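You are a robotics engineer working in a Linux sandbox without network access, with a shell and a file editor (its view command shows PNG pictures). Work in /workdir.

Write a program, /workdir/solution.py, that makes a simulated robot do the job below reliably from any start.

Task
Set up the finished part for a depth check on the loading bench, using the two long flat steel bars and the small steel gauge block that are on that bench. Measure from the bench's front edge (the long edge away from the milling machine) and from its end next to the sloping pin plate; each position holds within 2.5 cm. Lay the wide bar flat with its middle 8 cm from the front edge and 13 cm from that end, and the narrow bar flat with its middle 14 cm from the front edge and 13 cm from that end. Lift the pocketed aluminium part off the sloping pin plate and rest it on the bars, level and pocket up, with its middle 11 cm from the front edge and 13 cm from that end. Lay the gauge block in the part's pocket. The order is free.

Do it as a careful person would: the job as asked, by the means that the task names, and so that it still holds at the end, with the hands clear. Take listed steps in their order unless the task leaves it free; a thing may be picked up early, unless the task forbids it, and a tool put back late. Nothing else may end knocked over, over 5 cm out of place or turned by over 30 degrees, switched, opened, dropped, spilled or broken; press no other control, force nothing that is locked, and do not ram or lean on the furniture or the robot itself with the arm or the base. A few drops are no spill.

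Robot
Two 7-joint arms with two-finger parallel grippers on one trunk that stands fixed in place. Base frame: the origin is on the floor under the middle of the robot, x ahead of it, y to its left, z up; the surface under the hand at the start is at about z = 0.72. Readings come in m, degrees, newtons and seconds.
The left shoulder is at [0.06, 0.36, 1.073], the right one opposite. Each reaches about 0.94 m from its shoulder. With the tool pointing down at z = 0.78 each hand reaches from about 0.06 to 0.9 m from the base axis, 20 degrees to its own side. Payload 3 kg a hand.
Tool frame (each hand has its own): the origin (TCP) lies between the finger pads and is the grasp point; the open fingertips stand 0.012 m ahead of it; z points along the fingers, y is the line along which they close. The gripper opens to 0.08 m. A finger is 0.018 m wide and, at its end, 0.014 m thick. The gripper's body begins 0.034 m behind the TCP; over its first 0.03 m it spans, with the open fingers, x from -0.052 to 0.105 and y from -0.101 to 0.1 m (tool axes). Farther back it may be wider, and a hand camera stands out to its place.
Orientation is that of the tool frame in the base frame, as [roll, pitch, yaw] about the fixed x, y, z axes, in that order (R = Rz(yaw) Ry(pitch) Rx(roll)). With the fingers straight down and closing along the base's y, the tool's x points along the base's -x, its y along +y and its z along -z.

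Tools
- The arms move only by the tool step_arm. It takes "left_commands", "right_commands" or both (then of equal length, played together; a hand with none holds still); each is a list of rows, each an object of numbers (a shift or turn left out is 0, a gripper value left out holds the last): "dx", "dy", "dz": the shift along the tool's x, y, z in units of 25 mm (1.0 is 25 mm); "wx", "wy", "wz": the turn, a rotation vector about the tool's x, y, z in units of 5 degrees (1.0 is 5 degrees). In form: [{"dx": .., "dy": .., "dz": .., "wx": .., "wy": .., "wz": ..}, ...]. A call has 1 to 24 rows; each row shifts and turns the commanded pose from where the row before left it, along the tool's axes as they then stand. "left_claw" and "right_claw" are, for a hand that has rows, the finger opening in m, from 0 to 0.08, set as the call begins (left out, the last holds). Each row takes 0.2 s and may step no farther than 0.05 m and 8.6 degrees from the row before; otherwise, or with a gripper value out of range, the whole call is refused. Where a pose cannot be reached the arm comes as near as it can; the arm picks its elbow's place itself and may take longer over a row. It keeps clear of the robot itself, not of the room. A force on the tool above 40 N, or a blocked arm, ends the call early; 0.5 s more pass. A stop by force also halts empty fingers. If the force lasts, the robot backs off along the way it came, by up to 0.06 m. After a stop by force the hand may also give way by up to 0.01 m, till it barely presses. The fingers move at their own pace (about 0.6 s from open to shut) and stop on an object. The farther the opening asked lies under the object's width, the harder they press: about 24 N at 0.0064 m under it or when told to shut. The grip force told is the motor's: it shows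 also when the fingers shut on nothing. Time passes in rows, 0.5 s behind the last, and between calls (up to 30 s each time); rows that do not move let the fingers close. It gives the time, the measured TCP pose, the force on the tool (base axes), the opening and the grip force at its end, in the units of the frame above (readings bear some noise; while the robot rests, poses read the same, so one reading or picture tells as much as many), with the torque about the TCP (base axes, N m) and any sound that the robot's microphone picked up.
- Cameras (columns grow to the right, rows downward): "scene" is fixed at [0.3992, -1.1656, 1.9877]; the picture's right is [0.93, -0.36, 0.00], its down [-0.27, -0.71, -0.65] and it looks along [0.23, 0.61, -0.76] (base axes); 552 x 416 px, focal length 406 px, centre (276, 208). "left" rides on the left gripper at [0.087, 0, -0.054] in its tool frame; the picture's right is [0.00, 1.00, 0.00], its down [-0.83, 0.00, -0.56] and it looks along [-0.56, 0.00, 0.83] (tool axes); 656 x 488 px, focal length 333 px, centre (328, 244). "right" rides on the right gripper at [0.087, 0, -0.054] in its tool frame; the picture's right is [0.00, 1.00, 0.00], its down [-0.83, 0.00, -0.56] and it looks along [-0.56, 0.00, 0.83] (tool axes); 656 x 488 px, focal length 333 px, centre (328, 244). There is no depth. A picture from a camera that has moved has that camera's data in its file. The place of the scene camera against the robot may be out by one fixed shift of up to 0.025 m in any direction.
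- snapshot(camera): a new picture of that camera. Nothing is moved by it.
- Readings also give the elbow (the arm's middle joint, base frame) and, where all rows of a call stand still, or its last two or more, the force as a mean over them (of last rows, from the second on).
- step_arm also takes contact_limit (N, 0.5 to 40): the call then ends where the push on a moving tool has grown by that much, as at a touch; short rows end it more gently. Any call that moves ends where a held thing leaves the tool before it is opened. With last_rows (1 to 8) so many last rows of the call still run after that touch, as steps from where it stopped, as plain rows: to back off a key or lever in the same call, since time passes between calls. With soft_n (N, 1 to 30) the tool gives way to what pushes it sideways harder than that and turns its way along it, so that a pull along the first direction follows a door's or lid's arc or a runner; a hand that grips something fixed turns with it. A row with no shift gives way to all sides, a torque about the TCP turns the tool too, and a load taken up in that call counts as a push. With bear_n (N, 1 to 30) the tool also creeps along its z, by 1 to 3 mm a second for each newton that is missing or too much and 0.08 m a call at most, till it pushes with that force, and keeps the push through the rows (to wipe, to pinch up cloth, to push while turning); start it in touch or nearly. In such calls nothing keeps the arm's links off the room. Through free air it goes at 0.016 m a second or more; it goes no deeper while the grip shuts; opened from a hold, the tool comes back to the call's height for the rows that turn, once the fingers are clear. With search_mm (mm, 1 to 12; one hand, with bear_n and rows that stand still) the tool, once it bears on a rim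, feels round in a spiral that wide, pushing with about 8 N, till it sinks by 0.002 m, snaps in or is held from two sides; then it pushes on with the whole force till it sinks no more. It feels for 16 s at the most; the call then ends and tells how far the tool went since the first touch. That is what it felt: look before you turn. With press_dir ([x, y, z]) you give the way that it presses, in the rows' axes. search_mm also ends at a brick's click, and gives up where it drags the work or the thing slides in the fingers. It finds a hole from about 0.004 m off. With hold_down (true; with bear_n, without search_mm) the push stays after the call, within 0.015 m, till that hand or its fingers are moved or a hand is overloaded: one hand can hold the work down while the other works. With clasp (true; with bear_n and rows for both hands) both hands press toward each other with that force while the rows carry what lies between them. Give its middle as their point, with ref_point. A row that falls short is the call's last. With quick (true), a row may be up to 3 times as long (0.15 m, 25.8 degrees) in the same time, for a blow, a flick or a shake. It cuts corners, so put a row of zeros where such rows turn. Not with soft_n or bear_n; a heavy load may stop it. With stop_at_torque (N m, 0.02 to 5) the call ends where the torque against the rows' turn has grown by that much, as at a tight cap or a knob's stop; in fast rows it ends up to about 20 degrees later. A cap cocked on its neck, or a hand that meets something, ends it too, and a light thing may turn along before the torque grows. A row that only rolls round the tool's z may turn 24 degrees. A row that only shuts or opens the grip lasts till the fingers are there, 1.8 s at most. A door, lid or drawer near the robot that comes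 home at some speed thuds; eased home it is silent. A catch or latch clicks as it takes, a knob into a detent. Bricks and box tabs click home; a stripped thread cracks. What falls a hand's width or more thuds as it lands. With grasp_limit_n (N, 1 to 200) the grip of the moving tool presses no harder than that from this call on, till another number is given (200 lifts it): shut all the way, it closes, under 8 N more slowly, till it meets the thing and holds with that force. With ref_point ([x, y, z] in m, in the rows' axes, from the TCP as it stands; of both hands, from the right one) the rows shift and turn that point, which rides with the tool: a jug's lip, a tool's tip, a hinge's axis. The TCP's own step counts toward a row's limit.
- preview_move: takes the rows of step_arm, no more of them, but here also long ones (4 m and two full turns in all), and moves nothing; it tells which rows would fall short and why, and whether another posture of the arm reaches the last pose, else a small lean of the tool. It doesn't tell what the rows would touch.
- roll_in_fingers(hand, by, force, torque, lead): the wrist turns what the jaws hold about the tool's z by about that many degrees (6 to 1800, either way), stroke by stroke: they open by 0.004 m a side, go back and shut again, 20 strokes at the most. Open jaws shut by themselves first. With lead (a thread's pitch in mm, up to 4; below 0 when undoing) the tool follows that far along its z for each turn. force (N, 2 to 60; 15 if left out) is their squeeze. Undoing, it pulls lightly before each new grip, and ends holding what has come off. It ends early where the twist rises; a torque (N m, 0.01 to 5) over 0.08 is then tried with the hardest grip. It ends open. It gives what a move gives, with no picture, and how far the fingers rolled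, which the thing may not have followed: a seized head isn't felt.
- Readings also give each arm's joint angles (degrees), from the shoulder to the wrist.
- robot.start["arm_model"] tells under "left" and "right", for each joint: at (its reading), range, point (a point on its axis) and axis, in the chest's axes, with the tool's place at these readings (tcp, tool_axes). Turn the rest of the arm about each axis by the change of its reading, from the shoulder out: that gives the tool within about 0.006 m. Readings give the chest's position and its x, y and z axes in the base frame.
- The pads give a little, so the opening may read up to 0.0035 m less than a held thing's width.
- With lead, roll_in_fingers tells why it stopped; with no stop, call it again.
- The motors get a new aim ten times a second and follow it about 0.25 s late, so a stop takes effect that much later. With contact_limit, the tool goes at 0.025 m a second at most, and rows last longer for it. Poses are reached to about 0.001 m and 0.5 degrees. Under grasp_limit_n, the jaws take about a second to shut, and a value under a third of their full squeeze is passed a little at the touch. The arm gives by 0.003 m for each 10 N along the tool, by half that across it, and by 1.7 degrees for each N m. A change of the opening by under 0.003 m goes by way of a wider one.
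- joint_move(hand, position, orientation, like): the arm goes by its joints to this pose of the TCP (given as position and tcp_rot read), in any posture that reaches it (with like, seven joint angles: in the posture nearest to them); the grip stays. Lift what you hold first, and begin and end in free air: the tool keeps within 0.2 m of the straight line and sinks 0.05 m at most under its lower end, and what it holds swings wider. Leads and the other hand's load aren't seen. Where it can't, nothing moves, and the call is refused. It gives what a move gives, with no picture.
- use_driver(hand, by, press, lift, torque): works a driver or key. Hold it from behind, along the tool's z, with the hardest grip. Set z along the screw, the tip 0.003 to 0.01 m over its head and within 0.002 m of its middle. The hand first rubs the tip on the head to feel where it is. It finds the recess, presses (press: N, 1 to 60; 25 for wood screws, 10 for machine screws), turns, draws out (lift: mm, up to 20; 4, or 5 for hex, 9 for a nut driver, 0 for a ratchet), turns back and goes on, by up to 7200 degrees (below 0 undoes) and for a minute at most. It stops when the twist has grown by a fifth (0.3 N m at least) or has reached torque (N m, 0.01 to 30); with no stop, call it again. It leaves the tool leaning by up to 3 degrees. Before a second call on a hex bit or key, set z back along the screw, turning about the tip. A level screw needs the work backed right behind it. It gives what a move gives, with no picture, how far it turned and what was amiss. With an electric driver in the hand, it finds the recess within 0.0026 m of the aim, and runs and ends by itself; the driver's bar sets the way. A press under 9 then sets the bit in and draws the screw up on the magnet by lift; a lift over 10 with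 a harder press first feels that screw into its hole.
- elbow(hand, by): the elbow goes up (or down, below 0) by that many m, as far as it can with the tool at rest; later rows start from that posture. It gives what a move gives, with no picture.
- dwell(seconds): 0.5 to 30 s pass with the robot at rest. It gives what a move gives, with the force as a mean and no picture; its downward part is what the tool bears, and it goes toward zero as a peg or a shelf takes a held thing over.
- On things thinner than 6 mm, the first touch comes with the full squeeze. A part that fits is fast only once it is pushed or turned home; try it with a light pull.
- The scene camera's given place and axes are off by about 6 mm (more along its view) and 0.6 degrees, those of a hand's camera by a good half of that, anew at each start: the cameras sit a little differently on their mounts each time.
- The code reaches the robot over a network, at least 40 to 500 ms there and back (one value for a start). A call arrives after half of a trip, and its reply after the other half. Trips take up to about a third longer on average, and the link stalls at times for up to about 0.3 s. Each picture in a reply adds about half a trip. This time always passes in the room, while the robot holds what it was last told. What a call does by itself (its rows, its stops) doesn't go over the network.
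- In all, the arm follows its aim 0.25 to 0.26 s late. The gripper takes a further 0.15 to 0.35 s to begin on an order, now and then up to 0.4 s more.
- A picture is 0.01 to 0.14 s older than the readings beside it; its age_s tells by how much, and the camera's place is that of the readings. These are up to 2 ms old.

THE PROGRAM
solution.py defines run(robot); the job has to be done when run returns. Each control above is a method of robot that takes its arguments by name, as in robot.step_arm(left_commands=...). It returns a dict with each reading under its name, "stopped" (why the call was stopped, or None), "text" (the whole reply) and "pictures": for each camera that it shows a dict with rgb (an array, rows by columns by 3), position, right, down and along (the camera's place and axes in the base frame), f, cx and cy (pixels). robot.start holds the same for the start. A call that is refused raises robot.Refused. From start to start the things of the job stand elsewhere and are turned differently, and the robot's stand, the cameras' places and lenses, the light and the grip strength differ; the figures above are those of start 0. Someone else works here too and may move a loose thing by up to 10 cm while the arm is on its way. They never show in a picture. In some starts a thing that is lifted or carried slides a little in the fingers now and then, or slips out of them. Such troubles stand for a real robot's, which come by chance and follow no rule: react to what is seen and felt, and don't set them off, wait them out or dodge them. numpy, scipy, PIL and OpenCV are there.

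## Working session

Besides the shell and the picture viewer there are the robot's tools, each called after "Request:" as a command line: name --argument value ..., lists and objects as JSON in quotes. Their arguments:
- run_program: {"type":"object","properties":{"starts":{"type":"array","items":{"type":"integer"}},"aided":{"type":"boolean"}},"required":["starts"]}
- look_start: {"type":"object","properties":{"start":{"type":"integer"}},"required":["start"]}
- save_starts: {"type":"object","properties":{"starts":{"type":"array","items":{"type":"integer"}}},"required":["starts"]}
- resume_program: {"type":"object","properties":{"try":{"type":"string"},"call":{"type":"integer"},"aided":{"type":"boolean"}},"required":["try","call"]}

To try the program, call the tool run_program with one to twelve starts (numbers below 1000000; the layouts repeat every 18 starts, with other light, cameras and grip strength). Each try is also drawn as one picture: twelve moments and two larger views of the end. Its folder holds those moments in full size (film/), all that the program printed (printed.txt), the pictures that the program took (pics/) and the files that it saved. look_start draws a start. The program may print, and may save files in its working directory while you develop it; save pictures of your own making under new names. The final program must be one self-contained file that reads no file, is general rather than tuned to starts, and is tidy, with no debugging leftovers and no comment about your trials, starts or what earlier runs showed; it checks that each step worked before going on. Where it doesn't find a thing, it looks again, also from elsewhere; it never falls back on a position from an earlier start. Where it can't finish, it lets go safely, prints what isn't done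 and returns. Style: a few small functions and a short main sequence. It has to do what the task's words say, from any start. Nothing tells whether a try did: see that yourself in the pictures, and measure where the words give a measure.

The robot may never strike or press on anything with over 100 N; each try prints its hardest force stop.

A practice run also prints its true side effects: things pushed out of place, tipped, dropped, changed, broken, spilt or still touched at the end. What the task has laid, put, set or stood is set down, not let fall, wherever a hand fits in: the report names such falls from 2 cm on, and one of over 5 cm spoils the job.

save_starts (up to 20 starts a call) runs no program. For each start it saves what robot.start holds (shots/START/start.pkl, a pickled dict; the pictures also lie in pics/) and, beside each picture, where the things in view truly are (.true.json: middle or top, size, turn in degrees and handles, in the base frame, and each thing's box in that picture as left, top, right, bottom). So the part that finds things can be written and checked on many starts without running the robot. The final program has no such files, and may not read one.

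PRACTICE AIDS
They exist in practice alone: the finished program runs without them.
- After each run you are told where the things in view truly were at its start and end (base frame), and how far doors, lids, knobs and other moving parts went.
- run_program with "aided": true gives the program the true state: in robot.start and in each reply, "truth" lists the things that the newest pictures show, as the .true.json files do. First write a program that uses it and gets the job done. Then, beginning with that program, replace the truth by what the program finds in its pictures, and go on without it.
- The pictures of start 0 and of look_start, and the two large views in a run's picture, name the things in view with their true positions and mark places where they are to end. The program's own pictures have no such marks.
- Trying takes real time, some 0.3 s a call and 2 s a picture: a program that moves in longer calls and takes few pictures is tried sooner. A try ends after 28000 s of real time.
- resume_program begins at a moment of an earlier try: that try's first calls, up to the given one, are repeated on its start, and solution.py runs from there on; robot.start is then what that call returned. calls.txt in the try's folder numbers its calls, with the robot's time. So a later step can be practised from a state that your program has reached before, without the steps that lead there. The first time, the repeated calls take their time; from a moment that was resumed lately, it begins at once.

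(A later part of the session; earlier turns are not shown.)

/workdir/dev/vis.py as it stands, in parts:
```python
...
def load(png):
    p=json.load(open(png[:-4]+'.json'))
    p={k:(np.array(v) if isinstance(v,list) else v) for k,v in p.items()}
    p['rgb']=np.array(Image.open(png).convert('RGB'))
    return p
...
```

```bash
cd /workdir; cat > dev/p0_head.py <<'EOF'
"""Sets up the milled part on two steel bars for a depth check.

Poses are 4 x 4 matrices in the base frame. The bench's frame lies on its top, at the corner of the
front edge and the end by the pin plate, with x toward the machine and y toward the pin plate.
A thing's frame lies in the middle of its top face, with x along its length.
"""
from itertools import product

import cv2
import numpy as np
from numpy.linalg import inv, norm
from scipy import ndimage
from scipy.spatial.transform import Rotation

WIDE, NARROW, BLOCK, PART = "wide bar", "narrow bar", "gauge block", "part"
SIZE = {WIDE: (0.150, 0.028, 0.010), NARROW: (0.150, 0.014, 0.010),
        BLOCK: (0.035, 0.020, 0.009), PART: (0.125, 0.096, 0.025)}
POCKET = (0.086, 0.049, 0.010)
WALL = (SIZE[PART][1] - POCKET[1]) / 2
FROM_FRONT = {WIDE: 0.08, NARROW: 0.14, PART: 0.11}
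FROM_END = 0.13

BENCH_Z = 0.72
MAT_CORNER = (0.25, -0.01)        # of the dark mat, in the bench's frame
PLATE_SLOPE, PLATE_Z = 14, 0.25   # the pin plate, and its height abreast of the bench's front edge
CARRY = 0.045                     # clears what lies on the bench, and the pins


class Trouble(Exception):
    """A step went wrong; the job goes on from a fresh look."""


# ---------------------------------------------------------------- geometry

def frame(x=0.0, y=0.0, z=0.0, yaw=0.0, pitch=0.0, roll=0.0):
    pose = np.eye(4)
    pose[:3, :3] = Rotation.from_euler("xyz", [roll, pitch, yaw], degrees=True).as_matrix()
    pose[:3, 3] = x, y, z
    return pose


def apply(pose, points):
    return np.asarray(points) @ pose[:3, :3].T + pose[:3, 3]


def turned(pose, rotvec):
    """The pose turned about its own origin by a rotation vector in base axes."""
    out = pose.copy()
    out[:3, :3] = Rotation.from_rotvec(rotvec).as_matrix() @ pose[:3, :3]
    return out


def raised(pose, height):
    return frame(z=height) @ pose


def heading(pose):
    return np.degrees(np.arctan2(pose[1, 0], pose[0, 0]))


def wrap(angle, period=360):
    return (angle + period / 2) % period - period / 2


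def apart(a, b):
    return norm(a[:3, 3] - b[:3, 3])


DOWN = frame(pitch=180)   # fingers down, the hand's camera looking toward +x


EOF
cat > dev/p1_arm.py <<'EOF'
# ---------------------------------------------------------------- arms

class Arm:
    """One arm: its reach, straight moves, its gripper and its camera."""

    def __init__(self, robot, side):
        self.robot, self.side, self.reply = robot, side, robot.start
        self.shoulder = np.add(robot.start["chest position"], robot.start["arm_model"][side]["point"][0])
        self.mid_twist = -45 if side == "left" else 45
        picture = robot.start["pictures"][side]
        camera = np.eye(4)
        camera[:3] = np.transpose([picture[k] for k in ("right", "down", "along", "position")])
        self.mount = inv(self.pose) @ camera

    def read(self, name):
        return self.reply[f"{self.side}_{name}"]

    @property
    def pose(self):
        return frame(*self.read("position"), *self.read("tcp_rot")[::-1])

    def posture(self, pose):
        """Distance from shoulder to wrist, the arm's bearing, and the hand's twist and lean."""
        axis = pose[:3, 2]
        span = pose[:3, 3] - 0.207 * axis - self.shoulder
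        stretch = np.hypot(span @ axis, norm(span - (span @ axis) * axis) - 0.088)
        bearing = np.degrees(np.arctan2(span[1], span[0]))
        lean = np.array([axis[1], -axis[0], 0]) / np.sinc(np.arccos(min(1, -axis[2])) / np.pi)
        twist = wrap(heading(turned(pose, -lean) @ DOWN) - bearing - self.mid_twist)
        return stretch, bearing, twist, lean

    def reaches(self, pose):
        stretch, _, twist, _ = self.posture(pose)
        return 0.222 < stretch < 0.712 and abs(twist) < 165

    def leaned_into_reach(self, pose):
        bearing = np.radians(self.posture(pose)[1])
        outward = np.array([np.sin(bearing), -np.cos(bearing), 0])
        poses = (turned(pose, np.radians(angle) * outward) for angle in range(0, 24, 2))
        return next(filter(self.reaches, poses), pose)

    def rows(self, start, goal, step, turn):
        """Rows along the straight line, eased at both ends, turning the way that the wrist allows."""
        (_, bearing0, twist0, lean0), (_, bearing1, twist1, lean1) = self.posture(start), self.posture(goal)
        yaw = bearing1 + twist1 - bearing0 - twist0
        angle = abs(yaw) + np.degrees(norm(lean1 - lean0))
        count = int(1.5 * max(apart(start, goal) / step, angle / turn)) + 1
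        rows, last = [], start
        for t in np.linspace(0, 1, count + 1)[1:]:
            t = t * t * (3 - 2 * t)
            place = start[:3, 3] + t * (goal - start)[:3, 3]
            pose = frame(*place, self.mid_twist + bearing0 + twist0 + t * yaw) @ DOWN
            pose = turned(pose, lean0 + t * (lean1 - lean0))
            change, last = inv(last) @ pose, pose
            spin = Rotation.from_matrix(change[:3, :3]).as_rotvec(degrees=True)
            values = [*change[:3, 3] / 0.025, *spin / 5]
            rows.append(dict(zip(("dx", "dy", "dz", "wx", "wy", "wz"), map(float, values))))
        return rows

    def can_follow(self, poses):
        rows = [row for a, b in zip([self.pose] + poses, poses) for row in self.rows(a, b, 0.4, 70)]
        reply = self.robot.preview_move(**{f"{self.side}_commands": rows[:24]})
        print('   preview', self.side, len(rows), reply['text'][:170])  #DEV
        return "fall short" not in reply["text"]

    def step(self, rows, opening=None, **limits):
        if opening is not None:
            limits[f"{self.side}_claw"] = float(opening)
        self.reply = self.robot.step_arm(**{f"{self.side}_commands": rows}, **limits)
        log(self)  #DEV
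        return self.reply["stopped"]

    def move(self, goal, opening=None, step=0.045):
        """Goes through free air, and makes sure that it has arrived."""
        for _ in range(3):
            rows = self.rows(self.pose, goal, step, 8)
            for first in range(0, len(rows), 24):
                stop = self.step(rows[first:first + 24], opening)
                if stop:
                    raise Trouble(f"the {self.side} arm stopped: {stop}")
            if apart(self.pose, goal) < 0.004:
                return
        raise Trouble(f"the {self.side} arm fell short")

    def feel(self, goal, force):
        """Creeps toward the goal till it touches something; tells how far it stayed from it."""
        self.step(self.rows(self.pose, goal, 0.005, 8)[:24], contact_limit=force)
        return apart(self.pose, goal)

    def grip(self, opening):
        self.step([{}] * 6, opening)
        return self.read("opening")

    def look(self):
        self.reply = self.robot.snapshot(camera=self.side)
        return keep(self, dict(self.reply["pictures"][self.side], tool=self.pose, opening=self.read("opening")))

    def view(self, target, distance):
        """Takes a picture of the target frame's origin, facing along its x, as steeply as the arm can."""
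        for slant in range(15, 60, 8):
            sight = frame(*target[:3, 3], heading(target)) @ frame(pitch=-slant)
            camera = sight @ frame(z=distance, pitch=-8) @ frame(yaw=90, roll=180)
            pose = camera @ inv(self.mount)
            if self.reaches(pose):
                self.move(pose, 0.08)
                return self.look()
        raise Trouble(f"the {self.side} camera cannot get there")


EOF
cat > dev/devlog.py <<'EOF'
import pickle
TAG = ['']
COUNT = [0]
def tt(things):
    T = {}
    for t in things or []:
        n = t['name']
        if n == 'steel parallel': n = 'wide bar' if t['size'][1] > 0.02 else 'narrow bar'
        T[{'loading bench top': 'bench', 'milled part': 'part'}.get(n, n)] = t
    return T
def log(arm):
    r = arm.reply
    extra = [l for l in r['text'].split('\n') if not l.startswith(('left', 'right', 'chest', 'time_s', 'stopped'))]
    print('   ', r['time_s'], arm.side[0], arm.read('position'), 'F', arm.read('contact_force'), 'o', arm.read('opening'), arm.read('grasp_force'),
          [round(j) for j in arm.read('joint angles')], (r['stopped'] or '')[:100], extra or '')
def keep(arm, picture):
    COUNT[0] += 1
    d = {k: v for k, v in picture.items() if k != 'rgb'}
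    d['png'] = cv2.imencode('.png', picture['rgb'])[1]
    pickle.dump({'pic': d, 'truth': arm.reply.get('truth'), 'tag': TAG[0], 'side': arm.side}, open('k%03d.pkl' % COUNT[0], 'wb'))
    print('    picture', COUNT[0], TAG[0])
    return picture
EOF
cat > dev/aided.py <<'EOF'
def true_pose(arm, name, bench):
    t = tt(arm.reply['truth'])[name]
    yaw = t['yaw'] + (90 if name == BLOCK else 0)
    P = frame(*t['centre'], yaw)
    if name == PART and t['tilt'] > 8:
        P = frame(*t['centre'], heading(bench)) @ frame(pitch=-t['tilt']) @ frame(yaw=yaw - heading(bench))
    return P @ frame(z=SIZE[name][2] / 2)

def tool_at(foot, lean, roll, opening):
    rise = 0.012*np.cos(np.radians(lean)) + 0.009*abs(np.sin(np.radians(lean))) + (opening/2+0.014)*abs(np.sin(np.radians(roll)))
    return foot @ frame(z=rise) @ DOWN @ frame(pitch=lean, roll=roll)

def plans(arms, name, at, goal):
    L, W, H = SIZE[name]
    if name == PART: feet = [(frame(0, s*(W-WALL)/2, -POCKET[2], yaw), WALL) for s in (1,-1) for yaw in (0,180)]; leans=(0,8,-8)
    elif name == BLOCK: feet = [(frame(0,0,-H,yaw), L if yaw % 180 else W) for yaw in (0,90,180,270)]; leans=(0,-8,8,16,24,30,36)
    else: feet = [(frame(0,0,-H,yaw), W) for yaw in (0,180)]; leans=(0,-8,8,16,24)
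    out=[]
    for arm,(foot,width),lean in product(arms,feet,leans):
        o=width+0.018
        picks=[(abs(roll)*3+abs(skew)*.7, tool_at(at@foot@frame(yaw=skew),lean,roll,o)) for roll in (0,4,-4,7,-7) for skew in ((0,15,-15) if name==BLOCK else (0,))]
        turns=(0,180) if name!=BLOCK else (90-heading(foot),270-heading(foot))
        puts=[(abs(roll)*2, tool_at(goal@frame(yaw=t)@foot,lean,roll,width)) for roll in (0,4,-4,7,-7) for t in turns]
        picks=[p for p in picks if arm.reaches(p[1])]
        for c1,pick in picks:
            for c2,put in puts:
                if arm.reaches(put):
                    yaw=abs(arm.posture(pick)[2]-arm.posture(put)[2])
                    cam=(inv(goal)@put)[:3,0]
                    cost=c1+c2+abs(lean)+yaw/20+abs(arm.posture(pick)[2])/50+(3 if arm.side=='left' else 0)+(3 if width==L else 0)+5*max(0,(inv(BENCH[0])@put)[1,0])
                    out.append((cost,arm,pick,put,width,lean))
    return sorted(out,key=lambda p:p[0])
BENCH=[None]
def rest(arm):
    s=1 if arm.side=='left' else -1
    return frame(0.34, s*0.66, 1.28, s*30) @ DOWN

def transfer(arms, name, goal, bench):
    at = true_pose(arms[0], name, bench)
    ps = plans(arms, name, at, goal)
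    print(name, 'plans', len(ps))
    plate = bench @ frame(z=PLATE_Z, pitch=-PLATE_SLOPE)
    for cost, arm, pick, put, width, lean in ps[:12]:
        hover = pick @ frame(z=-0.11)
        high = arm.leaned_into_reach(raised(hover, max(0, (1.15 if name==PART else 0.9) - hover[2,3])))
        way=[raised(pick,CARRY), raised(put, CARRY if name!=BLOCK else 0.025)]
        if name==PART:
            hold=inv(at)@pick
            yaw=heading(inv(plate)@at); yaw2=heading(inv(bench)@put@inv(hold))
            way=[at@frame(z=CARRY)@hold]+[arm.leaned_into_reach(plate@frame(x,y,0.025+CARRY,w)@hold) for x,y,w in ((0.07,0.12,yaw),(0.11,-0.13,yaw2))]+way[1:]
        print('  plan',round(cost,1),arm.side,'lean',lean,'width',width,np.round(pick[:3,3],3),[round(float(arm.posture(p)[k]),3) for p in (pick,put) for k in (0,2)])
        if arm.can_follow([high,hover,pick]+way+[put]): break
    else: raise Trouble('no plan')
    other=arms[1] if arm is arms[0] else arms[0]
    if other.pose[1,3]**2<0.55**2:
        other.move(other.leaned_into_reach(raised(other.pose,max(0,1.15-other.pose[2,3])))); other.move(rest(other))
    if name==PART and arm.pose[2,3]<1.1: arm.move(arm.leaned_into_reach(raised(arm.pose,1.15-arm.pose[2,3])))
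    arm.move(high,width+0.018); arm.move(hover); TAG[0]='hover '+name; arm.look()
    if apart(true_pose(arm,name,bench),at)>0.004: raise Trouble('MOVED before hover %s'%tt(arm.reply['truth'])[name])
    arm.move(pick@frame(z=-0.045)); TAG[0]='near '+name; arm.look()
    if apart(true_pose(arm,name,bench),at)>0.004: raise Trouble('MOVED before near %s'%tt(arm.reply['truth'])[name])
    print('  short',arm.feel(pick@frame(z=0.004),3))
    arm.move(arm.pose@frame(z=-0.001))
    o=arm.grip(0)
    if abs(o-width)>0.004: raise Trouble('MISSED %s'%tt(arm.reply['truth'])[name])
    for p in way:
        arm.move(p,step=0.025); print('      ',tt(arm.reply['truth'])[name])
    TAG[0]='held '+name; arm.look()
    print('  short',arm.feel(raised(put,-0.004),4)); print('      ',tt(arm.reply['truth'])[name])
    arm.grip(width+0.008)
    arm.move(raised(arm.pose,0.03)); arm.move(put@frame(z=-0.11),0.06 if name!=PART else 0.08); TAG[0]='laid '+name; arm.look()
    print('  error',np.round((inv(goal)@true_pose(arm,name,bench))[:3,3],4))
    arms[0].reply=dict(arms[0].reply,truth=arm.reply['truth'])

def run(robot):
    t=tt(robot.start['truth'])['bench']
    bench=frame(*t['top'],t['yaw']+90)@frame(-0.35,0.6); BENCH[0]=bench
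    right,left=arms=[Arm(robot,'right'),Arm(robot,'left')]
    plate = bench @ frame(z=PLATE_Z, pitch=-PLATE_SLOPE)
    TAG[0]='plate'; left.view(plate@frame(-0.08,0.22),0.42); left.view(plate@frame(-0.13,0.2),0.28)
    left.move(rest(left))
    TAG[0]='survey'; right.view(bench@frame(0.22,-0.38),0.55)
    TAG[0]='close'
    for y in (-0.6,-0.3): right.view(bench@frame(0.22,y),0.42)
    for name in (WIDE,NARROW,PART,BLOCK):
        for k in range(4):
            try:
                goal=bench@frame(FROM_FRONT[name],-FROM_END,0.035 if name==PART else 0.01,90) if name!=BLOCK else true_pose(right,PART,bench)@frame(z=-0.001)
                transfer(arms,name,goal,bench); break
            except Trouble as e:
                print('TROUBLE',name,e)
                for a in arms:
                    a.reply=robot.dwell(seconds=0.5)
                    if a.pose[2,3]<1.1:
                        a.grip(a.read('opening')+0.01 if a.read('opening')<0.07 else 0.08); a.move(raised(a.pose,0.06))
                        TAG[0]='after trouble'; a.look(); print('      ',tt(a.reply['truth'])[name])
    for a in arms:
        if a.pose[2,3]<1.1: a.move(a.leaned_into_reach(raised(a.pose,1.15-a.pose[2,3])))
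    left.move(rest(left))
    TAG[0]='survey end'; right.view(bench@frame(0.22,-0.38),0.55)
    TAG[0]='goal end'; right.view(bench@frame(0.11,-0.13),0.3)
EOF
cat dev/p0_head.py dev/devlog.py dev/p1_arm.py dev/aided.py > solution.py
python3 - <<'EOF'
import pickle, numpy as np
exec(open('/workdir/solution.py').read())
class R: start=pickle.load(open('/workdir/shots/0/start.pkl','rb'))
a=Arm(R,'right'); print(a.pose.round(3), a.mount.round(3), a.posture(a.pose))
g=frame(0.6,0,0.8,90)@DOWN@frame(pitch=20,roll=5)
P=a.pose
for r in a.rows(a.pose,g,.045,8):
    D=np.eye(4); D[:3,3]=[r[k]*.025 for k in('dx','dy','dz')]; D[:3,:3]=Rotation.from_rotvec([r[k]*5 for k in('wx','wy','wz')],degrees=True).as_matrix(); P=P@D
print(abs(P-g).max())
sight=frame(0.7,-0.2,0.72)@frame(pitch=-15); cam=sight@frame(z=.5,pitch=-8)@frame(yaw=90,roll=180); print(cam.round(3))
EOF
```

```text
[[-1.     0.     0.     0.551]
 [ 0.     1.     0.    -0.23 ]
 [ 0.     0.    -1.     1.206]
 [ 0.     0.     0.     1.   ]] [[ 0.001 -0.826 -0.564  0.087]
 [ 1.    -0.     0.001  0.001]
 [-0.001 -0.564  0.826 -0.054]
 [ 0.     0.     0.     1.   ]] (np.float64(0.5405567476915887), np.float64(14.815264980940379), np.float64(-59.815264980940384), array([ 1.22464680e-16, -1.49975978e-32,  0.00000000e+00]))
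3.3306690738754696e-16
[[ 0.     0.921  0.391  0.571]
 [ 1.    -0.    -0.    -0.2  ]
 [ 0.     0.391 -0.921  1.203]
 [ 0.     0.     0.     1.   ]]
```

Request:
run_program --starts '[0,3,14,17,1,5]' --aided true

```text
start 0: the program crashed; ended at 3 s after 2 calls; force stops 0; side effects: none; picture: runs/004_start0/film.png
truly, at the start (base frame, m): steel parallel middle [0.687, -0.234, 0.725], turned -90.0 degrees; loading bench top top [0.86, -0.42, 0.72], turned -90.0 degrees; steel parallel middle [0.632, -0.355, 0.725], turned -90.0 degrees; milled part middle [0.366, 0.373, 0.946], turned -90.0 degrees; gauge block middle [0.845, -0.178, 0.724], turned -164.0 degrees
truly, at the end (base frame, m): steel parallel middle [0.687, -0.234, 0.725], turned -90.0 degrees; loading bench top top [0.86, -0.42, 0.72], turned -90.0 degrees; steel parallel middle [0.632, -0.355, 0.725], turned -90.0 degrees; milled part middle [0.366, 0.373, 0.946], turned -90.0 degrees; gauge block middle [0.845, -0.178, 0.724], turned -164.0 degrees
    2.3 l [0.3977, 0.4008, 1.2867] F [0.0, 0.2, -0.2] o 0.0801 0.0 [2, -29, -6, 114, -3, 106, -4]  
Traceback (most recent call last):
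  File "solution.py", line 282, in run
    TAG[0]='plate'; left.view(plate@frame(-0.08,0.22),0.42); left.view(plate@frame(-0.13,0.2),0.28)
                    ~~~~~~~~~^^^^^^^^^^^^^^^^^^^^^^^^^^^^^^
  File "solution.py", line 199, in view
    return self.look()
           ~~~~~~~~~^^
  File "solution.py", line 189, in look
    return keep(self, dict(self.reply["pictures"][self.side], tool=self.pose, opening=self.read("opening")))
                                                                   ^^^^^^^^^
  File "solution.py", line 113, in pose
    return frame(*self.read("position"), *self.read("tcp_rot")[::-1])
                  ~~~~~~~~~^^^^^^^^^^^^
  File "solution.py", line 109, in read
    return self.reply[f"{self.side}_{name}"]
           ~~~~~~~~~~^^^^^^^^^^^^^^^^^^^^^^^
KeyError: 'left_position'

start 3: the program crashed; ended at 3 s after 2 calls; force stops 0; side effects: none; picture: runs/004_start3/film.png
truly, at the start (base frame, m): steel parallel middle [0.595, -0.61, 0.725], turned -135.0 degrees; loading bench top top [0.523, -0.693, 0.72], turned -135.0 degrees; steel parallel middle [0.4, -0.569, 0.725], turned -135.0 degrees; milled part middle [0.735, 0.218, 0.946], turned -135.0 degrees; gauge block middle [0.771, -0.631, 0.724], turned 48.0 degrees
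truly, at the end (base frame, m): steel parallel middle [0.595, -0.61, 0.725], turned -135.0 degrees; loading bench top top [0.523, -0.693, 0.72], turned -135.0 degrees; steel parallel middle [0.4, -0.569, 0.725], turned -135.0 degrees; milled part middle [0.735, 0.218, 0.946], turned -135.0 degrees; gauge block middle [0.771, -0.631, 0.724], turned 48.0 degrees
    2.6 l [0.7131, 0.2786, 1.2649] F [0.3, 0.3, -0.3] o 0.0799 0.0 [9, 20, -4, 64, 4, 92, -39]  
Traceback (most recent call last):
  File "solution.py", line 282, in run
    TAG[0]='plate'; left.view(plate@frame(-0.08,0.22),0.42); left.view(plate@frame(-0.13,0.2),0.28)
                    ~~~~~~~~~^^^^^^^^^^^^^^^^^^^^^^^^^^^^^^
  File "solution.py", line 199, in view
    return self.look()
           ~~~~~~~~~^^
  File "solution.py", line 189, in look
    return keep(self, dict(self.reply["pictures"][self.side], tool=self.pose, opening=self.read("opening")))
                                                                   ^^^^^^^^^
  File "solution.py", line 113, in pose
    return frame(*self.read("position"), *self.read("tcp_rot")[::-1])
                  ~~~~~~~~~^^^^^^^^^^^^
  File "solution.py", line 109, in read
    return self.reply[f"{self.side}_{name}"]
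           ~~~~~~~~~~^^^^^^^^^^^^^^^^^^^^^^^
KeyError: 'left_position'

start 14: the program crashed; ended at 3 s after 2 calls; force stops 0; side effects: none; picture: runs/004_start14/film.png
truly, at the start (base frame, m): steel parallel middle [0.858, -0.285, 0.725], turned -90.0 degrees; loading bench top top [0.96, -0.42, 0.72], turned -90.0 degrees; steel parallel middle [0.726, -0.247, 0.725], turned -90.0 degrees; milled part middle [0.466, 0.373, 0.946], turned -90.0 degrees; gauge block middle [0.726, -0.097, 0.724], turned 164.0 degrees
truly, at the end (base frame, m): steel parallel middle [0.858, -0.285, 0.725], turned -90.0 degrees; loading bench top top [0.96, -0.42, 0.72], turned -90.0 degrees; steel parallel middle [0.726, -0.247, 0.725], turned -90.0 degrees; milled part middle [0.466, 0.373, 0.946], turned -90.0 degrees; gauge block middle [0.726, -0.097, 0.724], turned 164.0 degrees
    2.2 l [0.4962, 0.3996, 1.2855] F [-0.6, 0.3, 0.1] o 0.08 0.1 [0, -12, -4, 99, -2, 104, -4]  
Traceback (most recent call last):
  File "solution.py", line 282, in run
    TAG[0]='plate'; left.view(plate@frame(-0.08,0.22),0.42); left.view(plate@frame(-0.13,0.2),0.28)
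                    ~~~~~~~~~^^^^^^^^^^^^^^^^^^^^^^^^^^^^^^
  File "solution.py", line 199, in view
    return self.look()
           ~~~~~~~~~^^
  File "solution.py", line 189, in look
    return keep(self, dict(self.reply["pictures"][self.side], tool=self.pose, opening=self.read("opening")))
                                                                   ^^^^^^^^^
  File "solution.py", line 113, in pose
    return frame(*self.read("position"), *self.read("tcp_rot")[::-1])
                  ~~~~~~~~~^^^^^^^^^^^^
  File "solution.py", line 109, in read
    return self.reply[f"{self.side}_{name}"]
           ~~~~~~~~~~^^^^^^^^^^^^^^^^^^^^^^^
KeyError: 'left_position'

start 17: the program crashed; ended at 3 s after 2 calls; force stops 0; side effects: none; picture: runs/004_start17/film.png
truly, at the start (base frame, m): steel parallel middle [0.601, -0.073, 0.725], turned -90.0 degrees; loading bench top top [0.86, -0.42, 0.72], turned -90.0 degrees; steel parallel middle [0.715, -0.391, 0.725], turned -90.0 degrees; milled part middle [0.366, 0.373, 0.946], turned -90.0 degrees; gauge block middle [0.914, -0.258, 0.724], turned 71.0 degrees
truly, at the end (base frame, m): steel parallel middle [0.601, -0.073, 0.725], turned -90.0 degrees; loading bench top top [0.86, -0.42, 0.72], turned -90.0 degrees; steel parallel middle [0.715, -0.391, 0.725], turned -90.0 degrees; milled part middle [0.366, 0.373, 0.946], turned -90.0 degrees; gauge block middle [0.914, -0.258, 0.724], turned 71.0 degrees
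    2.4 l [0.3977, 0.4013, 1.2867] F [-0.2, 0.0, 0.0] o 0.0801 0.0 [-1, -29, -4, 114, -3, 106, -4]  
Traceback (most recent call last):
  File "solution.py", line 282, in run
    TAG[0]='plate'; left.view(plate@frame(-0.08,0.22),0.42); left.view(plate@frame(-0.13,0.2),0.28)
                    ~~~~~~~~~^^^^^^^^^^^^^^^^^^^^^^^^^^^^^^
  File "solution.py", line 199, in view
    return self.look()
           ~~~~~~~~~^^
  File "solution.py", line 189, in look
    return keep(self, dict(self.reply["pictures"][self.side], tool=self.pose, opening=self.read("opening")))
                                                                   ^^^^^^^^^
  File "solution.py", line 113, in pose
    return frame(*self.read("position"), *self.read("tcp_rot")[::-1])
                  ~~~~~~~~~^^^^^^^^^^^^
  File "solution.py", line 109, in read
    return self.reply[f"{self.side}_{name}"]
           ~~~~~~~~~~^^^^^^^^^^^^^^^^^^^^^^^
KeyError: 'left_position'

start 1: the program crashed; ended at 2 s after 2 calls; force stops 0; side effects: none; picture: runs/004_start1/film.png
truly, at the start (base frame, m): steel parallel middle [0.587, -0.291, 0.725], turned -90.0 degrees; loading bench top top [0.81, -0.47, 0.72], turned -90.0 degrees; steel parallel middle [0.718, -0.325, 0.725], turned -90.0 degrees; milled part middle [0.316, 0.323, 0.946], turned -90.0 degrees; gauge block middle [0.775, -0.129, 0.724], turned 7.0 degrees
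truly, at the end (base frame, m): steel parallel middle [0.587, -0.291, 0.725], turned -90.0 degrees; loading bench top top [0.81, -0.47, 0.72], turned -90.0 degrees; steel parallel middle [0.718, -0.325, 0.725], turned -90.0 degrees; milled part middle [0.316, 0.323, 0.946], turned -90.0 degrees; gauge block middle [0.775, -0.129, 0.724], turned 7.0 degrees
    2.4 l [0.3478, 0.3494, 1.2867] F [0.1, -0.5, -0.7] o 0.0797 0.0 [8, -38, -4, 120, -1, 109, 5]  
Traceback (most recent call last):
  File "solution.py", line 282, in run
    TAG[0]='plate'; left.view(plate@frame(-0.08,0.22),0.42); left.view(plate@frame(-0.13,0.2),0.28)
                    ~~~~~~~~~^^^^^^^^^^^^^^^^^^^^^^^^^^^^^^
  File "solution.py", line 199, in view
    return self.look()
           ~~~~~~~~~^^
  File "solution.py", line 189, in look
    return keep(self, dict(self.reply["pictures"][self.side], tool=self.pose, opening=self.read("opening")))
                                                                   ^^^^^^^^^
  File "solution.py", line 113, in pose
    return frame(*self.read("position"), *self.read("tcp_rot")[::-1])
                  ~~~~~~~~~^^^^^^^^^^^^
  File "solution.py", line 109, in read
    return self.reply[f"{self.side}_{name}"]
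           ~~~~~~~~~~^^^^^^^^^^^^^^^^^^^^^^^
KeyError: 'left_position'

start 5: the program crashed; ended at 3 s after 2 calls; force stops 0; side effects: none; picture: runs/004_start5/film.png
truly, at the start (base frame, m): steel parallel middle [0.609, -0.389, 0.725], turned -90.0 degrees; loading bench top top [0.81, -0.42, 0.72], turned -90.0 degrees; steel parallel middle [0.51, -0.253, 0.725], turned -90.0 degrees; milled part middle [0.316, 0.373, 0.946], turned -90.0 degrees; gauge block middle [0.808, -0.212, 0.724], turned -113.0 degrees
truly, at the end (base frame, m): steel parallel middle [0.609, -0.389, 0.725], turned -90.0 degrees; loading bench top top [0.81, -0.42, 0.72], turned -90.0 degrees; steel parallel middle [0.51, -0.253, 0.725], turned -90.0 degrees; milled part middle [0.316, 0.373, 0.946], turned -90.0 degrees; gauge block middle [0.808, -0.212, 0.724], turned -113.0 degrees
    2.8 l [0.3462, 0.3997, 1.2885] F [-0.7, 0.4, 0.7] o 0.0799 0.1 [-2, -38, -3, 120, -3, 109, -5]  
Traceback (most recent call last):
  File "solution.py", line 282, in run
    TAG[0]='plate'; left.view(plate@frame(-0.08,0.22),0.42); left.view(plate@frame(-0.13,0.2),0.28)
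                    ~~~~~~~~~^^^^^^^^^^^^^^^^^^^^^^^^^^^^^^
  File "solution.py", line 199, in view
    return self.look()
           ~~~~~~~~~^^
  File "solution.py", line 189, in look
    return keep(self, dict(self.reply["pictures"][self.side], tool=self.pose, opening=self.read("opening")))
                                                                   ^^^^^^^^^
  File "solution.py", line 113, in pose
    return frame(*self.read("position"), *self.read("tcp_rot")[::-1])
                  ~~~~~~~~~^^^^^^^^^^^^
  File "solution.py", line 109, in read
    return self.reply[f"{self.side}_{name}"]
           ~~~~~~~~~~^^^^^^^^^^^^^^^^^^^^^^^
KeyError: 'left_position'
```

```bash
cd /workdir; python3 - <<'EOF'
s=open('dev/p1_arm.py').read()
s=s.replace('''        self.reply = self.robot.snapshot(camera=self.side)
        return keep(self, dict(self.reply["pictures"][self.side], tool=self.pose, opening=self.read("opening")))
''','''        shot = self.robot.snapshot(camera=self.side)
        self.reply = dict(self.reply, truth=shot.get('truth'))  #DEV
        picture = dict(shot["pictures"][self.side], tool=self.pose, opening=self.read("opening"))
        keep(self, picture)  #DEV
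        return picture
''')
open('dev/p1_arm.py','w').write(s)
s=open('dev/devlog.py').read()
s=s.replace("TAG = ['']","""import builtins
def print(*a):
    with open('log.txt', 'a') as f: builtins.print(*a, file=f)
    if str(a[0])[:1] != ' ' and any(w in str(a) for w in ('TROUBLE', 'Trouble', 'done', 'Done')): builtins.print(*[str(x)[:200] for x in a])
TAG = ['']""")
open('dev/devlog.py','w').write(s)
EOF
cat dev/p0_head.py dev/devlog.py dev/p1_arm.py dev/aided.py > solution.py
```

```text
(no output)
```

Request:
run_program --starts '[17]' --aided true

```text
start 17: the program crashed; ended at 104 s after 73 calls; force stops 0; side effects: none; picture: runs/005_start17/film.png
truly, at the start (base frame, m): steel parallel middle [0.601, -0.073, 0.725], turned -90.0 degrees; loading bench top top [0.86, -0.42, 0.72], turned -90.0 degrees; steel parallel middle [0.715, -0.391, 0.725], turned -90.0 degrees; milled part middle [0.366, 0.373, 0.946], turned -90.0 degrees; gauge block middle [0.914, -0.258, 0.724], turned 71.0 degrees
truly, at the end (base frame, m): steel parallel middle [0.591, 0.048, 0.725], turned -90.0 degrees; loading bench top top [0.86, -0.42, 0.72], turned -90.0 degrees; steel parallel middle [0.65, 0.051, 0.725], turned -90.0 degrees; milled part middle [0.365, 0.372, 0.946], turned -90.0 degrees; gauge block middle [0.914, -0.258, 0.724], turned 71.0 degrees
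truly, parts that move: digital scale tare button slides from 0 (shut) to 2 (open) mm: -0 at the start, -0 to -0 on the way, -0 at the end
TROUBLE narrow bar MOVED before near {'name': 'steel parallel', 'centre': [0.753, -0.346, 0.725], 'size': [0.15, 0.014, 0.01], 'yaw': -92.0, 'tilt': 0, 'foot_top_z': [0.72, 0.73]}
TROUBLE part the right arm stopped: stopped in row 2 (right hand): the held thing left the tool; the commanded pose is now the measured one
Traceback (most recent call last):
  File "solution.py", line 298, in run
    transfer(arms,name,goal,bench); break
    ~~~~~~~~^^^^^^^^^^^^^^^^^^^^^^
  File "solution.py", line 276, in transfer
    arm.move(p,step=0.025); print('      ',tt(arm.reply['truth'])[name])
    ~~~~~~~~^^^^^^^^^^^^^^
  File "solution.py", line 177, in move
    raise Trouble(f"the {self.side} arm stopped: {stop}")
<run_path>.Trouble: the right arm stopped: stopped in row 2 (right hand): the held thing left the tool; the commanded pose is now the measured one

During handling of the above exception, another exception occurred:

Traceback (most recent call last):
  File "solution.py", line 304, in run
    a.grip(a.read('opening')+0.01 if a.read('opening')<0.07 else 0.08); a.move(raised(a.pose,0.06))
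                                                                        ~~~~~~^^^^^^^^^^^^^^^^^^^^^
  File "solution.py", line 180, in move
    raise Trouble(f"the {self.side} arm fell short")
<run_path>.Trouble: the right arm fell short
```

```bash
cd /workdir; cut -c1-190 runs/005_start17/log.txt | grep -v picture | sed -n '9,200p' | sed "s/'size'[^]]*], //; s/{'name': //"
```

```text
   preview right 8 every row is in reach
    19.4 r [0.6015, -0.0722, 0.9001] F [0.0, -0.1, 0.0] o 0.0458 0.1 [6, 25, 23, 113, -13, 44, -53]  
    20.5 r [0.6009, -0.0729, 0.842] F [0.1, 0.3, 0.1] o 0.0458 0.0 [8, 32, 20, 113, -17, 38, -51]  
    21.9 r [0.6008, -0.0742, 0.7762] F [0.1, 0.7, 1.2] o 0.0458 0.1 [11, 39, 17, 111, -20, 32, -48]  
    25.6 r [0.6011, -0.072, 0.7323] F [-0.4, 0.2, -0.4] o 0.0458 0.1 [12, 45, 15, 109, -22, 29, -47] stopped in row 15 (right hand): the force on the tool changed by as much as was asked; th
  short 0.004415880433163895
    26.4 r [0.6011, -0.0718, 0.7334] F [-0.2, 0.2, -0.2] o 0.0458 0.0 [12, 45, 15, 109, -22, 29, -47]  
    28.9 r [0.6011, -0.0718, 0.7334] F [-0.7, 0.4, -0.3] o 0.0279 29.0 [12, 45, 15, 109, -22, 29, -47]  
    30.1 r [0.6007, -0.0738, 0.7768] F [0.3, 0.2, -2.8] o 0.0279 29.0 [10, 39, 17, 112, -20, 32, -49]  
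       'steel parallel', 'centre': [0.601, -0.075, 0.769], 'yaw': -90.0, 'tilt': 0, 'foot_top_z': [0.763, 0.774]}
    32.3 r [0.5903, 0.0512, 0.777] F [0.2, 0.7, -3.7] o 0.0279 29.3 [22, 47, 18, 96, -20, 40, -40]  
       'steel parallel', 'centre': [0.59, 0.05, 0.769], 'yaw': -90.0, 'tilt': 0, 'foot_top_z': [0.763, 0.774]}
    36.0 r [0.5902, 0.0496, 0.7333] F [0.5, 0.2, -2.5] o 0.0279 29.3 [23, 52, 16, 94, -22, 37, -39] stopped in row 15 (right hand): the force on the tool changed by as much as was asked; the
  short 0.00531883445878885
       'steel parallel', 'centre': [0.59, 0.048, 0.725], 'yaw': -90.0, 'tilt': 0, 'foot_top_z': [0.72, 0.73]}
    38.0 r [0.5901, 0.0496, 0.7332] F [0.0, -0.3, 0.5] o 0.0356 0.0 [23, 52, 16, 94, -22, 37, -39]  
    39.2 r [0.59, 0.0489, 0.7638] F [0.7, 0.0, 0.5] o 0.0356 0.0 [22, 49, 17, 96, -21, 39, -40]  
    40.4 r [0.5901, 0.0498, 0.8418] F [0.7, -0.1, 0.1] o 0.06 0.0 [20, 40, 20, 98, -18, 45, -42]  
  error [-0.002 -0.001  0.   ]
narrow bar plans 290
  plan 2.8 right lean 0 width 0.014 [ 0.715 -0.391  0.732] [0.583, 47.719, 0.644, 10.206]
   preview right 8 every row is in reach
    44.6 r [0.7143, -0.391, 0.8999] F [0.1, -0.3, 0.0] o 0.0318 0.1 [-17, 31, 16, 103, -11, 48, -86]  
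    45.7 r [0.7147, -0.3912, 0.842] F [1.3, 0.5, -0.2] o 0.0318 0.1 [-16, 37, 14, 102, -13, 43, -84]  
    47.1 r [0.7148, -0.3905, 0.7761] F [0.0, -0.6, 0.0] o 0.0318 0.1 [-15, 44, 13, 101, -15, 37, -84]  
TROUBLE narrow bar MOVED before near 'steel parallel', 'centre': [0.753, -0.346, 0.725], 'yaw': -92.0, 'tilt': 0, 'foot_top_z': [0.72, 0.73]}
    50.6 r [0.7149, -0.3906, 0.7764] F [-0.2, -0.4, 0.5] o 0.0422 0.0 [-15, 44, 13, 101, -15, 37, -84]  
    51.9 r [0.715, -0.3905, 0.8367] F [-0.3, 0.1, -0.9] o 0.0422 0.0 [-16, 37, 14, 102, -13, 42, -85]  
       'steel parallel', 'centre': [0.769, -0.326, 0.725], 'yaw': -92.0, 'tilt': 0, 'foot_top_z': [0.72, 0.73]}
narrow bar plans 290
  plan 2.3 right lean 0 width 0.014 [ 0.769 -0.326  0.732] [0.636, 40.262, 0.644, 10.206]
   preview right 7 every row is in reach
    54.7 r [0.7678, -0.3262, 0.9004] F [1.0, 0.6, -0.2] o 0.0318 0.1 [-10, 40, 16, 87, -12, 55, -79]  
    55.7 r [0.7708, -0.3255, 0.8423] F [0.3, 0.7, 0.9] o 0.0318 0.0 [-9, 45, 14, 87, -14, 49, -78]  
    57.1 r [0.7675, -0.3262, 0.776] F [-0.5, 0.2, 0.4] o 0.0318 0.1 [-8, 52, 13, 85, -14, 44, -77]  
    61.0 r [0.7695, -0.3263, 0.7323] F [0.1, -0.6, 0.4] o 0.0318 0.2 [-7, 58, 12, 82, -15, 42, -77] stopped in row 15 (right hand): the force on the tool changed by as much as was asked; the
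  short 0.004339354790749389
    61.8 r [0.7693, -0.3264, 0.7332] F [0.2, 1.1, -0.5] o 0.0318 0.0 [-7, 58, 12, 82, -15, 42, -77]  
    64.0 r [0.7693, -0.3264, 0.7333] F [0.0, 0.0, 0.9] o 0.0137 29.4 [-7, 58, 12, 82, -15, 42, -77]  
    65.2 r [0.7687, -0.3258, 0.7762] F [-0.5, 0.6, -1.2] o 0.0137 29.0 [-8, 52, 13, 85, -15, 45, -77]  
       'steel parallel', 'centre': [0.769, -0.326, 0.768], 'yaw': -92.0, 'tilt': 0, 'foot_top_z': [0.762, 0.774]}
    70.6 r [0.6511, 0.0506, 0.7773] F [-0.7, -0.2, -1.8] o 0.0137 29.3 [23, 54, 15, 82, -18, 46, -46]  
       'steel parallel', 'centre': [0.651, 0.051, 0.769], 'yaw': -90.0, 'tilt': 1, 'foot_top_z': [0.763, 0.774]}
    74.3 r [0.6503, 0.0505, 0.7333] F [-2.2, -0.8, 0.7] o 0.0137 29.2 [23, 60, 14, 79, -18, 44, -46] stopped in row 14 (right hand): the force on the tool changed by as much as was asked; th
  short 0.005331978994707284
       'steel parallel', 'centre': [0.65, 0.051, 0.725], 'yaw': -90.0, 'tilt': 0, 'foot_top_z': [0.72, 0.73]}
    76.5 r [0.6503, 0.0504, 0.7333] F [1.0, 0.3, 0.4] o 0.0217 0.1 [23, 60, 14, 79, -18, 44, -46]  
    77.5 r [0.6499, 0.0496, 0.7636] F [0.4, 0.7, 0.0] o 0.0217 0.0 [23, 56, 15, 81, -18, 45, -46]  
    78.7 r [0.6499, 0.0508, 0.842] F [-0.5, -0.6, -0.3] o 0.0597 0.1 [21, 48, 17, 84, -16, 51, -47]  
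  error [0.001 0.    0.   ]
part plans 322
  plan 2.2 right lean 0 width 0.0235 [0.398 0.373 0.969] [0.705, -23.582, 0.645, 10.488]
   preview right 10 every row is in reach
    81.9 r [0.6513, 0.0498, 1.1499] F [-0.6, -1.0, 0.6] o 0.0597 0.0 [22, 35, 20, 58, -12, 88, -51]  
    85.7 r [0.3708, 0.3734, 1.1501] F [-0.2, 0.5, 0.0] o 0.0416 0.1 [61, 47, 21, 42, -29, 81, -13]  
    86.9 r [0.3707, 0.3729, 1.0764] F [0.3, 0.6, 0.4] o 0.0416 0.1 [63, 55, 19, 36, -29, 86, -15]  
    88.3 r [0.3872, 0.3732, 1.0127] F [-0.4, -0.4, 0.4] o 0.0416 0.0 [61, 56, 19, 45, -29, 78, -14]  
    91.9 r [0.398, 0.3725, 0.9691] F [0.4, 0.2, 0.2] o 0.0416 0.0 [60, 57, 18, 48, -30, 73, -13] stopped in row 14 (right hand): the force on the tool changed by as much as was asked; the co
  short 0.0042200447166630866
    92.7 r [0.3977, 0.3724, 0.9702] F [1.4, 0.4, 0.5] o 0.0416 0.0 [60, 57, 18, 48, -30, 73, -13]  
    95.1 r [0.3973, 0.3724, 0.9701] F [-1.0, 0.4, 0.2] o 0.0239 29.0 [59, 57, 18, 48, -30, 73, -13]  
    96.3 r [0.388, 0.3737, 1.0121] F [0.0, -0.3, 1.2] o 0.0 21.0 [60, 55, 18, 46, -29, 77, -13]  
       'milled part', 'centre': [0.365, 0.372, 0.946], 'yaw': -90.0, 'tilt': 14, 'foot_top_z': [0.922, 0.97]}
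    97.3 r [0.3887, 0.3734, 1.0128] F [0.7, -0.1, 0.3] o 0.0 21.3 [60, 55, 18, 45, -29, 77, -14] stopped in row 2 (right hand): the held thing left the tool; the commanded pose is now the me
TROUBLE part the right arm stopped: stopped in row 2 (right hand): the held thing left the tool; the commanded pose is now the measured one
    100.7 r [0.3886, 0.3735, 1.0126] F [0.0, -0.6, 0.0] o 0.01 0.0 [60, 55, 18, 45, -29, 77, -14]  
    101.9 r [0.3884, 0.3725, 1.064] F [0.1, -0.3, -0.8] o 0.01 0.0 [65, 61, 15, 27, -26, 88, -18]  
    103.1 r [0.3884, 0.3716, 1.068] F [0.2, -0.6, -0.3] o 0.01 0.1 [65, 60, 13, 28, -25, 88, -19]  
    103.9 r [0.3881, 0.371, 1.0694] F [-0.1, -0.4, -0.1] o 0.01 0.1 [66, 61, 13, 26, -24, 89, -19]  
```

```bash
cd /workdir; python3 - <<'EOF'
s=open('dev/aided.py').read()
s=s.replace("a.move(raised(a.pose,0.06))\n","a.move(a.leaned_into_reach(raised(a.pose,0.06)))\n")
s=s.replace("    arm.move(arm.pose@frame(z=-0.001))\n","")
s=s.replace("        arm.move(p,step=0.025); print('      ',tt(arm.reply['truth'])[name])\n","        arm.move(p,step=0.025); print('      ',tt(arm.reply['truth'])[name], 'inhand', np.round((inv(arm.pose)@true_pose(arm,name,bench))[:3,3],4))\n        if arm.read('opening')<width-0.005: raise Trouble('LOST at way %d'%[id(w) for w in way].index(id(p)))\n")
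s=s.replace("print('TROUBLE',name,e)","print('TROUBLE',name,str(e)[:60])")
s=s.replace("a.look(); print('      ',tt(a.reply['truth'])[name])","a.look(); t=tt(a.reply['truth'])[name]; print('TROUBLE now',np.round(apply(inv(bench),t['centre']),3),t['yaw'],t['tilt'])")
open('dev/aided.py','w').write(s)
EOF
cat dev/p0_head.py dev/devlog.py dev/p1_arm.py dev/aided.py > solution.py
```

```text
(no output)
```

Request:
run_program --starts '[17,3,14,5,1,11]' --aided true

```text
start 17: the program ran to its end; ended at 196 s after 126 calls; force stops 0; side effects: none; picture: runs/006_start17/film.png
truly, at the start (base frame, m): steel parallel middle [0.601, -0.073, 0.725], turned -90.0 degrees; loading bench top top [0.86, -0.42, 0.72], turned -90.0 degrees; steel parallel middle [0.715, -0.391, 0.725], turned -90.0 degrees; milled part middle [0.366, 0.373, 0.946], turned -90.0 degrees; gauge block middle [0.914, -0.258, 0.724], turned 71.0 degrees
truly, at the end (base frame, m): steel parallel middle [0.59, 0.05, 0.725], turned -90.0 degrees; loading bench top top [0.86, -0.42, 0.72], turned -90.0 degrees; steel parallel middle [0.672, -0.172, 0.727], turned -98.0 degrees; milled part middle [0.624, 0.05, 0.739], turned -90.0 degrees; gauge block middle [0.625, 0.049, 0.746], turned 90.0 degrees; wiping cloth middle [0.855, -0.073, 0.73], turned -87.0 degrees
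truly, parts that move: digital scale tare button slides from 0 (shut) to 2 (open) mm: -0 at the start, -0 to -0 on the way, -0 at the end; gauge slider slides from 0 (shut) to 90 (open) mm: 1.5 at the start, 1.5 to 1.5 on the way, 1.5 at the end
TROUBLE narrow bar the right arm stopped: stopped in row 3 (right hand): the he
TROUBLE now [ 0.188 -0.572  0.007] -97.0 90
TROUBLE narrow bar the right arm stopped: stopped in row 20 (right hand): the h
TROUBLE now [ 0.162 -0.352  0.007] -98.0 90
TROUBLE narrow bar MISSED {'name': 'steel parallel', 'centre': [0.673, -0.172, 
TROUBLE now [ 0.163 -0.352  0.007] -98.0 90
TROUBLE narrow bar MISSED {'name': 'steel parallel', 'centre': [0.672, -0.172, 
TROUBLE now [ 0.162 -0.352  0.007] -98.0 90

start 3: the program ran to its end; ended at 129 s after 141 calls; force stops 0; side effects: none; picture: runs/006_start3/film.png
truly, at the start (base frame, m): steel parallel middle [0.595, -0.61, 0.725], turned -135.0 degrees; loading bench top top [0.523, -0.693, 0.72], turned -135.0 degrees; steel parallel middle [0.4, -0.569, 0.725], turned -135.0 degrees; milled part middle [0.735, 0.218, 0.946], turned -135.0 degrees; gauge block middle [0.771, -0.631, 0.724], turned 48.0 degrees
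truly, at the end (base frame, m): steel parallel middle [0.663, -0.172, 0.725], turned -135.0 degrees; loading bench top top [0.523, -0.693, 0.72], turned -135.0 degrees; steel parallel middle [0.706, -0.213, 0.725], turned -135.0 degrees; milled part middle [0.735, 0.218, 0.946], turned -135.0 degrees; gauge block middle [0.771, -0.631, 0.724], turned 48.0 degrees; wiping cloth middle [0.726, -0.483, 0.73], turned -132.0 degrees
truly, parts that move: digital scale tare button slides from 0 (shut) to 2 (open) mm: -0 at the start, -0 to -0 on the way, -0 at the end
TROUBLE wide bar MOVED before near {'name': 'steel parallel', 'centre': [0.60
TROUBLE now [ 0.385 -0.524  0.005] -130.0 0
TROUBLE part no plan
TROUBLE now [-0.144  0.194  0.226] -135.0 14
TROUBLE part no plan
TROUBLE now [-0.144  0.194  0.226] -135.0 14
TROUBLE part no plan
TROUBLE now [-0.144  0.194  0.226] -135.0 14
TROUBLE part no plan
TROUBLE now [-0.144  0.194  0.226] -135.0 14
TROUBLE gauge block no plan
TROUBLE now [ 0.482 -0.381  0.004] 48.0 0
TROUBLE gauge block no plan
TROUBLE gauge block no plan
TROUBLE gauge block no plan

start 14: the program ran to its end; ended at 151 s after 86 calls; force stops 0; side effects: none; picture: runs/006_start14/film.png
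truly, at the start (base frame, m): steel parallel middle [0.858, -0.285, 0.725], turned -90.0 degrees; loading bench top top [0.96, -0.42, 0.72], turned -90.0 degrees; steel parallel middle [0.726, -0.247, 0.725], turned -90.0 degrees; milled part middle [0.466, 0.373, 0.946], turned -90.0 degrees; gauge block middle [0.726, -0.097, 0.724], turned 164.0 degrees
truly, at the end (base frame, m): steel parallel middle [0.692, 0.049, 0.725], turned -90.0 degrees; loading bench top top [0.96, -0.42, 0.72], turned -90.0 degrees; steel parallel middle [0.75, 0.05, 0.725], turned -90.0 degrees; milled part middle [0.72, 0.051, 0.742], turned -90.0 degrees; gauge block middle [0.719, 0.051, 0.749], turned 90.0 degrees; wiping cloth middle [0.955, -0.062, 0.73], turned -87.0 degrees
truly, parts that move: digital scale tare button slides from 0 (shut) to 2 (open) mm: -0 at the start, -0 to -0 on the way, -0 at the end; first stand drawer slides from 0 (shut) to 340 (open) mm: 0 at the start, 0 to 0 on the way, 0 at the end

start 5: the program ran to its end; ended at 159 s after 102 calls; force stops 0; side effects: none; picture: runs/006_start5/film.png
truly, at the start (base frame, m): steel parallel middle [0.609, -0.389, 0.725], turned -90.0 degrees; loading bench top top [0.81, -0.42, 0.72], turned -90.0 degrees; steel parallel middle [0.51, -0.253, 0.725], turned -90.0 degrees; milled part middle [0.316, 0.373, 0.946], turned -90.0 degrees; gauge block middle [0.808, -0.212, 0.724], turned -113.0 degrees
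truly, at the end (base frame, m): steel parallel middle [0.541, 0.049, 0.725], turned -90.0 degrees; loading bench top top [0.81, -0.42, 0.72], turned -90.0 degrees; steel parallel middle [0.6, 0.051, 0.725], turned -90.0 degrees; milled part middle [0.571, 0.053, 0.742], turned -90.0 degrees; gauge block middle [0.572, 0.054, 0.749], turned -90.0 degrees; wiping cloth middle [0.805, -0.032, 0.73], turned -87.0 degrees
truly, parts that move: digital scale tare button slides from 0 (shut) to 2 (open) mm: -0 at the start, -0 to -0 on the way, -0 at the end; first stand drawer slides from 0 (shut) to 340 (open) mm: 0 at the start, 0 to 0 on the way, 0 at the end; gauge slider slides from 0 (shut) to 90 (open) mm: 1.5 at the start, 1.5 to 1.5 on the way, 1.5 at the end
TROUBLE gauge block MISSED {'name': 'gauge block', 'centre': [0.76, -0.273, 0.72
TROUBLE now [ 0.3   -0.453  0.004] -89.0 0

start 1: the program ran to its end; ended at 152 s after 98 calls; force stops 1, the hardest at 40 N; side effects: none; picture: runs/006_start1/film.png
truly, at the start (base frame, m): steel parallel middle [0.587, -0.291, 0.725], turned -90.0 degrees; loading bench top top [0.81, -0.47, 0.72], turned -90.0 degrees; steel parallel middle [0.718, -0.325, 0.725], turned -90.0 degrees; milled part middle [0.316, 0.323, 0.946], turned -90.0 degrees; gauge block middle [0.775, -0.129, 0.724], turned 7.0 degrees
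truly, at the end (base frame, m): steel parallel middle [0.541, -0.001, 0.725], turned -90.0 degrees; loading bench top top [0.81, -0.47, 0.72], turned -90.0 degrees; steel parallel middle [0.599, 0.0, 0.725], turned -90.0 degrees; milled part middle [0.57, 0.0, 0.742], turned -90.0 degrees; gauge block middle [0.57, 0.0, 0.749], turned 90.0 degrees; wiping cloth middle [0.805, 0.01, 0.73], turned -87.0 degrees
truly, parts that move: digital scale tare button slides from 0 (shut) to 2 (open) mm: -0 at the start, -0 to -0 on the way, -0 at the end; gauge slider slides from 0 (shut) to 90 (open) mm: 1.5 at the start, 1.5 to 1.5 on the way, 1.5 at the end
TROUBLE wide bar MISSED {'name': 'steel parallel', 'centre': [0.587, -0.292, 
TROUBLE now [ 0.127 -0.422  0.005] -90.0 0

start 11: the program ran to its end; ended at 189 s after 97 calls; force stops 0; side effects: none; picture: runs/006_start11/film.png
truly, at the start (base frame, m): steel parallel middle [0.645, -0.212, 0.725], turned -90.0 degrees; loading bench top top [0.86, -0.47, 0.72], turned -90.0 degrees; steel parallel middle [0.691, -0.29, 0.725], turned -90.0 degrees; milled part middle [0.366, 0.323, 0.946], turned -90.0 degrees; gauge block middle [0.912, -0.291, 0.724], turned -151.0 degrees
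truly, at the end (base frame, m): steel parallel middle [0.59, 0.0, 0.725], turned -90.0 degrees; loading bench top top [0.86, -0.47, 0.72], turned -90.0 degrees; steel parallel middle [0.651, 0.0, 0.725], turned -90.0 degrees; milled part middle [0.621, 0.0, 0.742], turned -90.0 degrees; gauge block middle [0.623, 0.0, 0.749], turned -90.0 degrees; wiping cloth middle [0.855, -0.159, 0.73], turned -87.0 degrees
truly, parts that move: digital scale tare button slides from 0 (shut) to 2 (open) mm: -0 at the start, -0 to -0 on the way, -0 at the end; first stand drawer slides from 0 (shut) to 340 (open) mm: 0 at the start, 0 to 0 on the way, 0 at the end; gauge slider slides from 0 (shut) to 90 (open) mm: 1.5 at the start, 1.5 to 1.5 on the way, 1.5 at the end
TROUBLE gauge block MOVED before near {'name': 'gauge block', 'centre': [0.848, 
TROUBLE now [ 0.338 -0.401  0.004] -153.0 0
```

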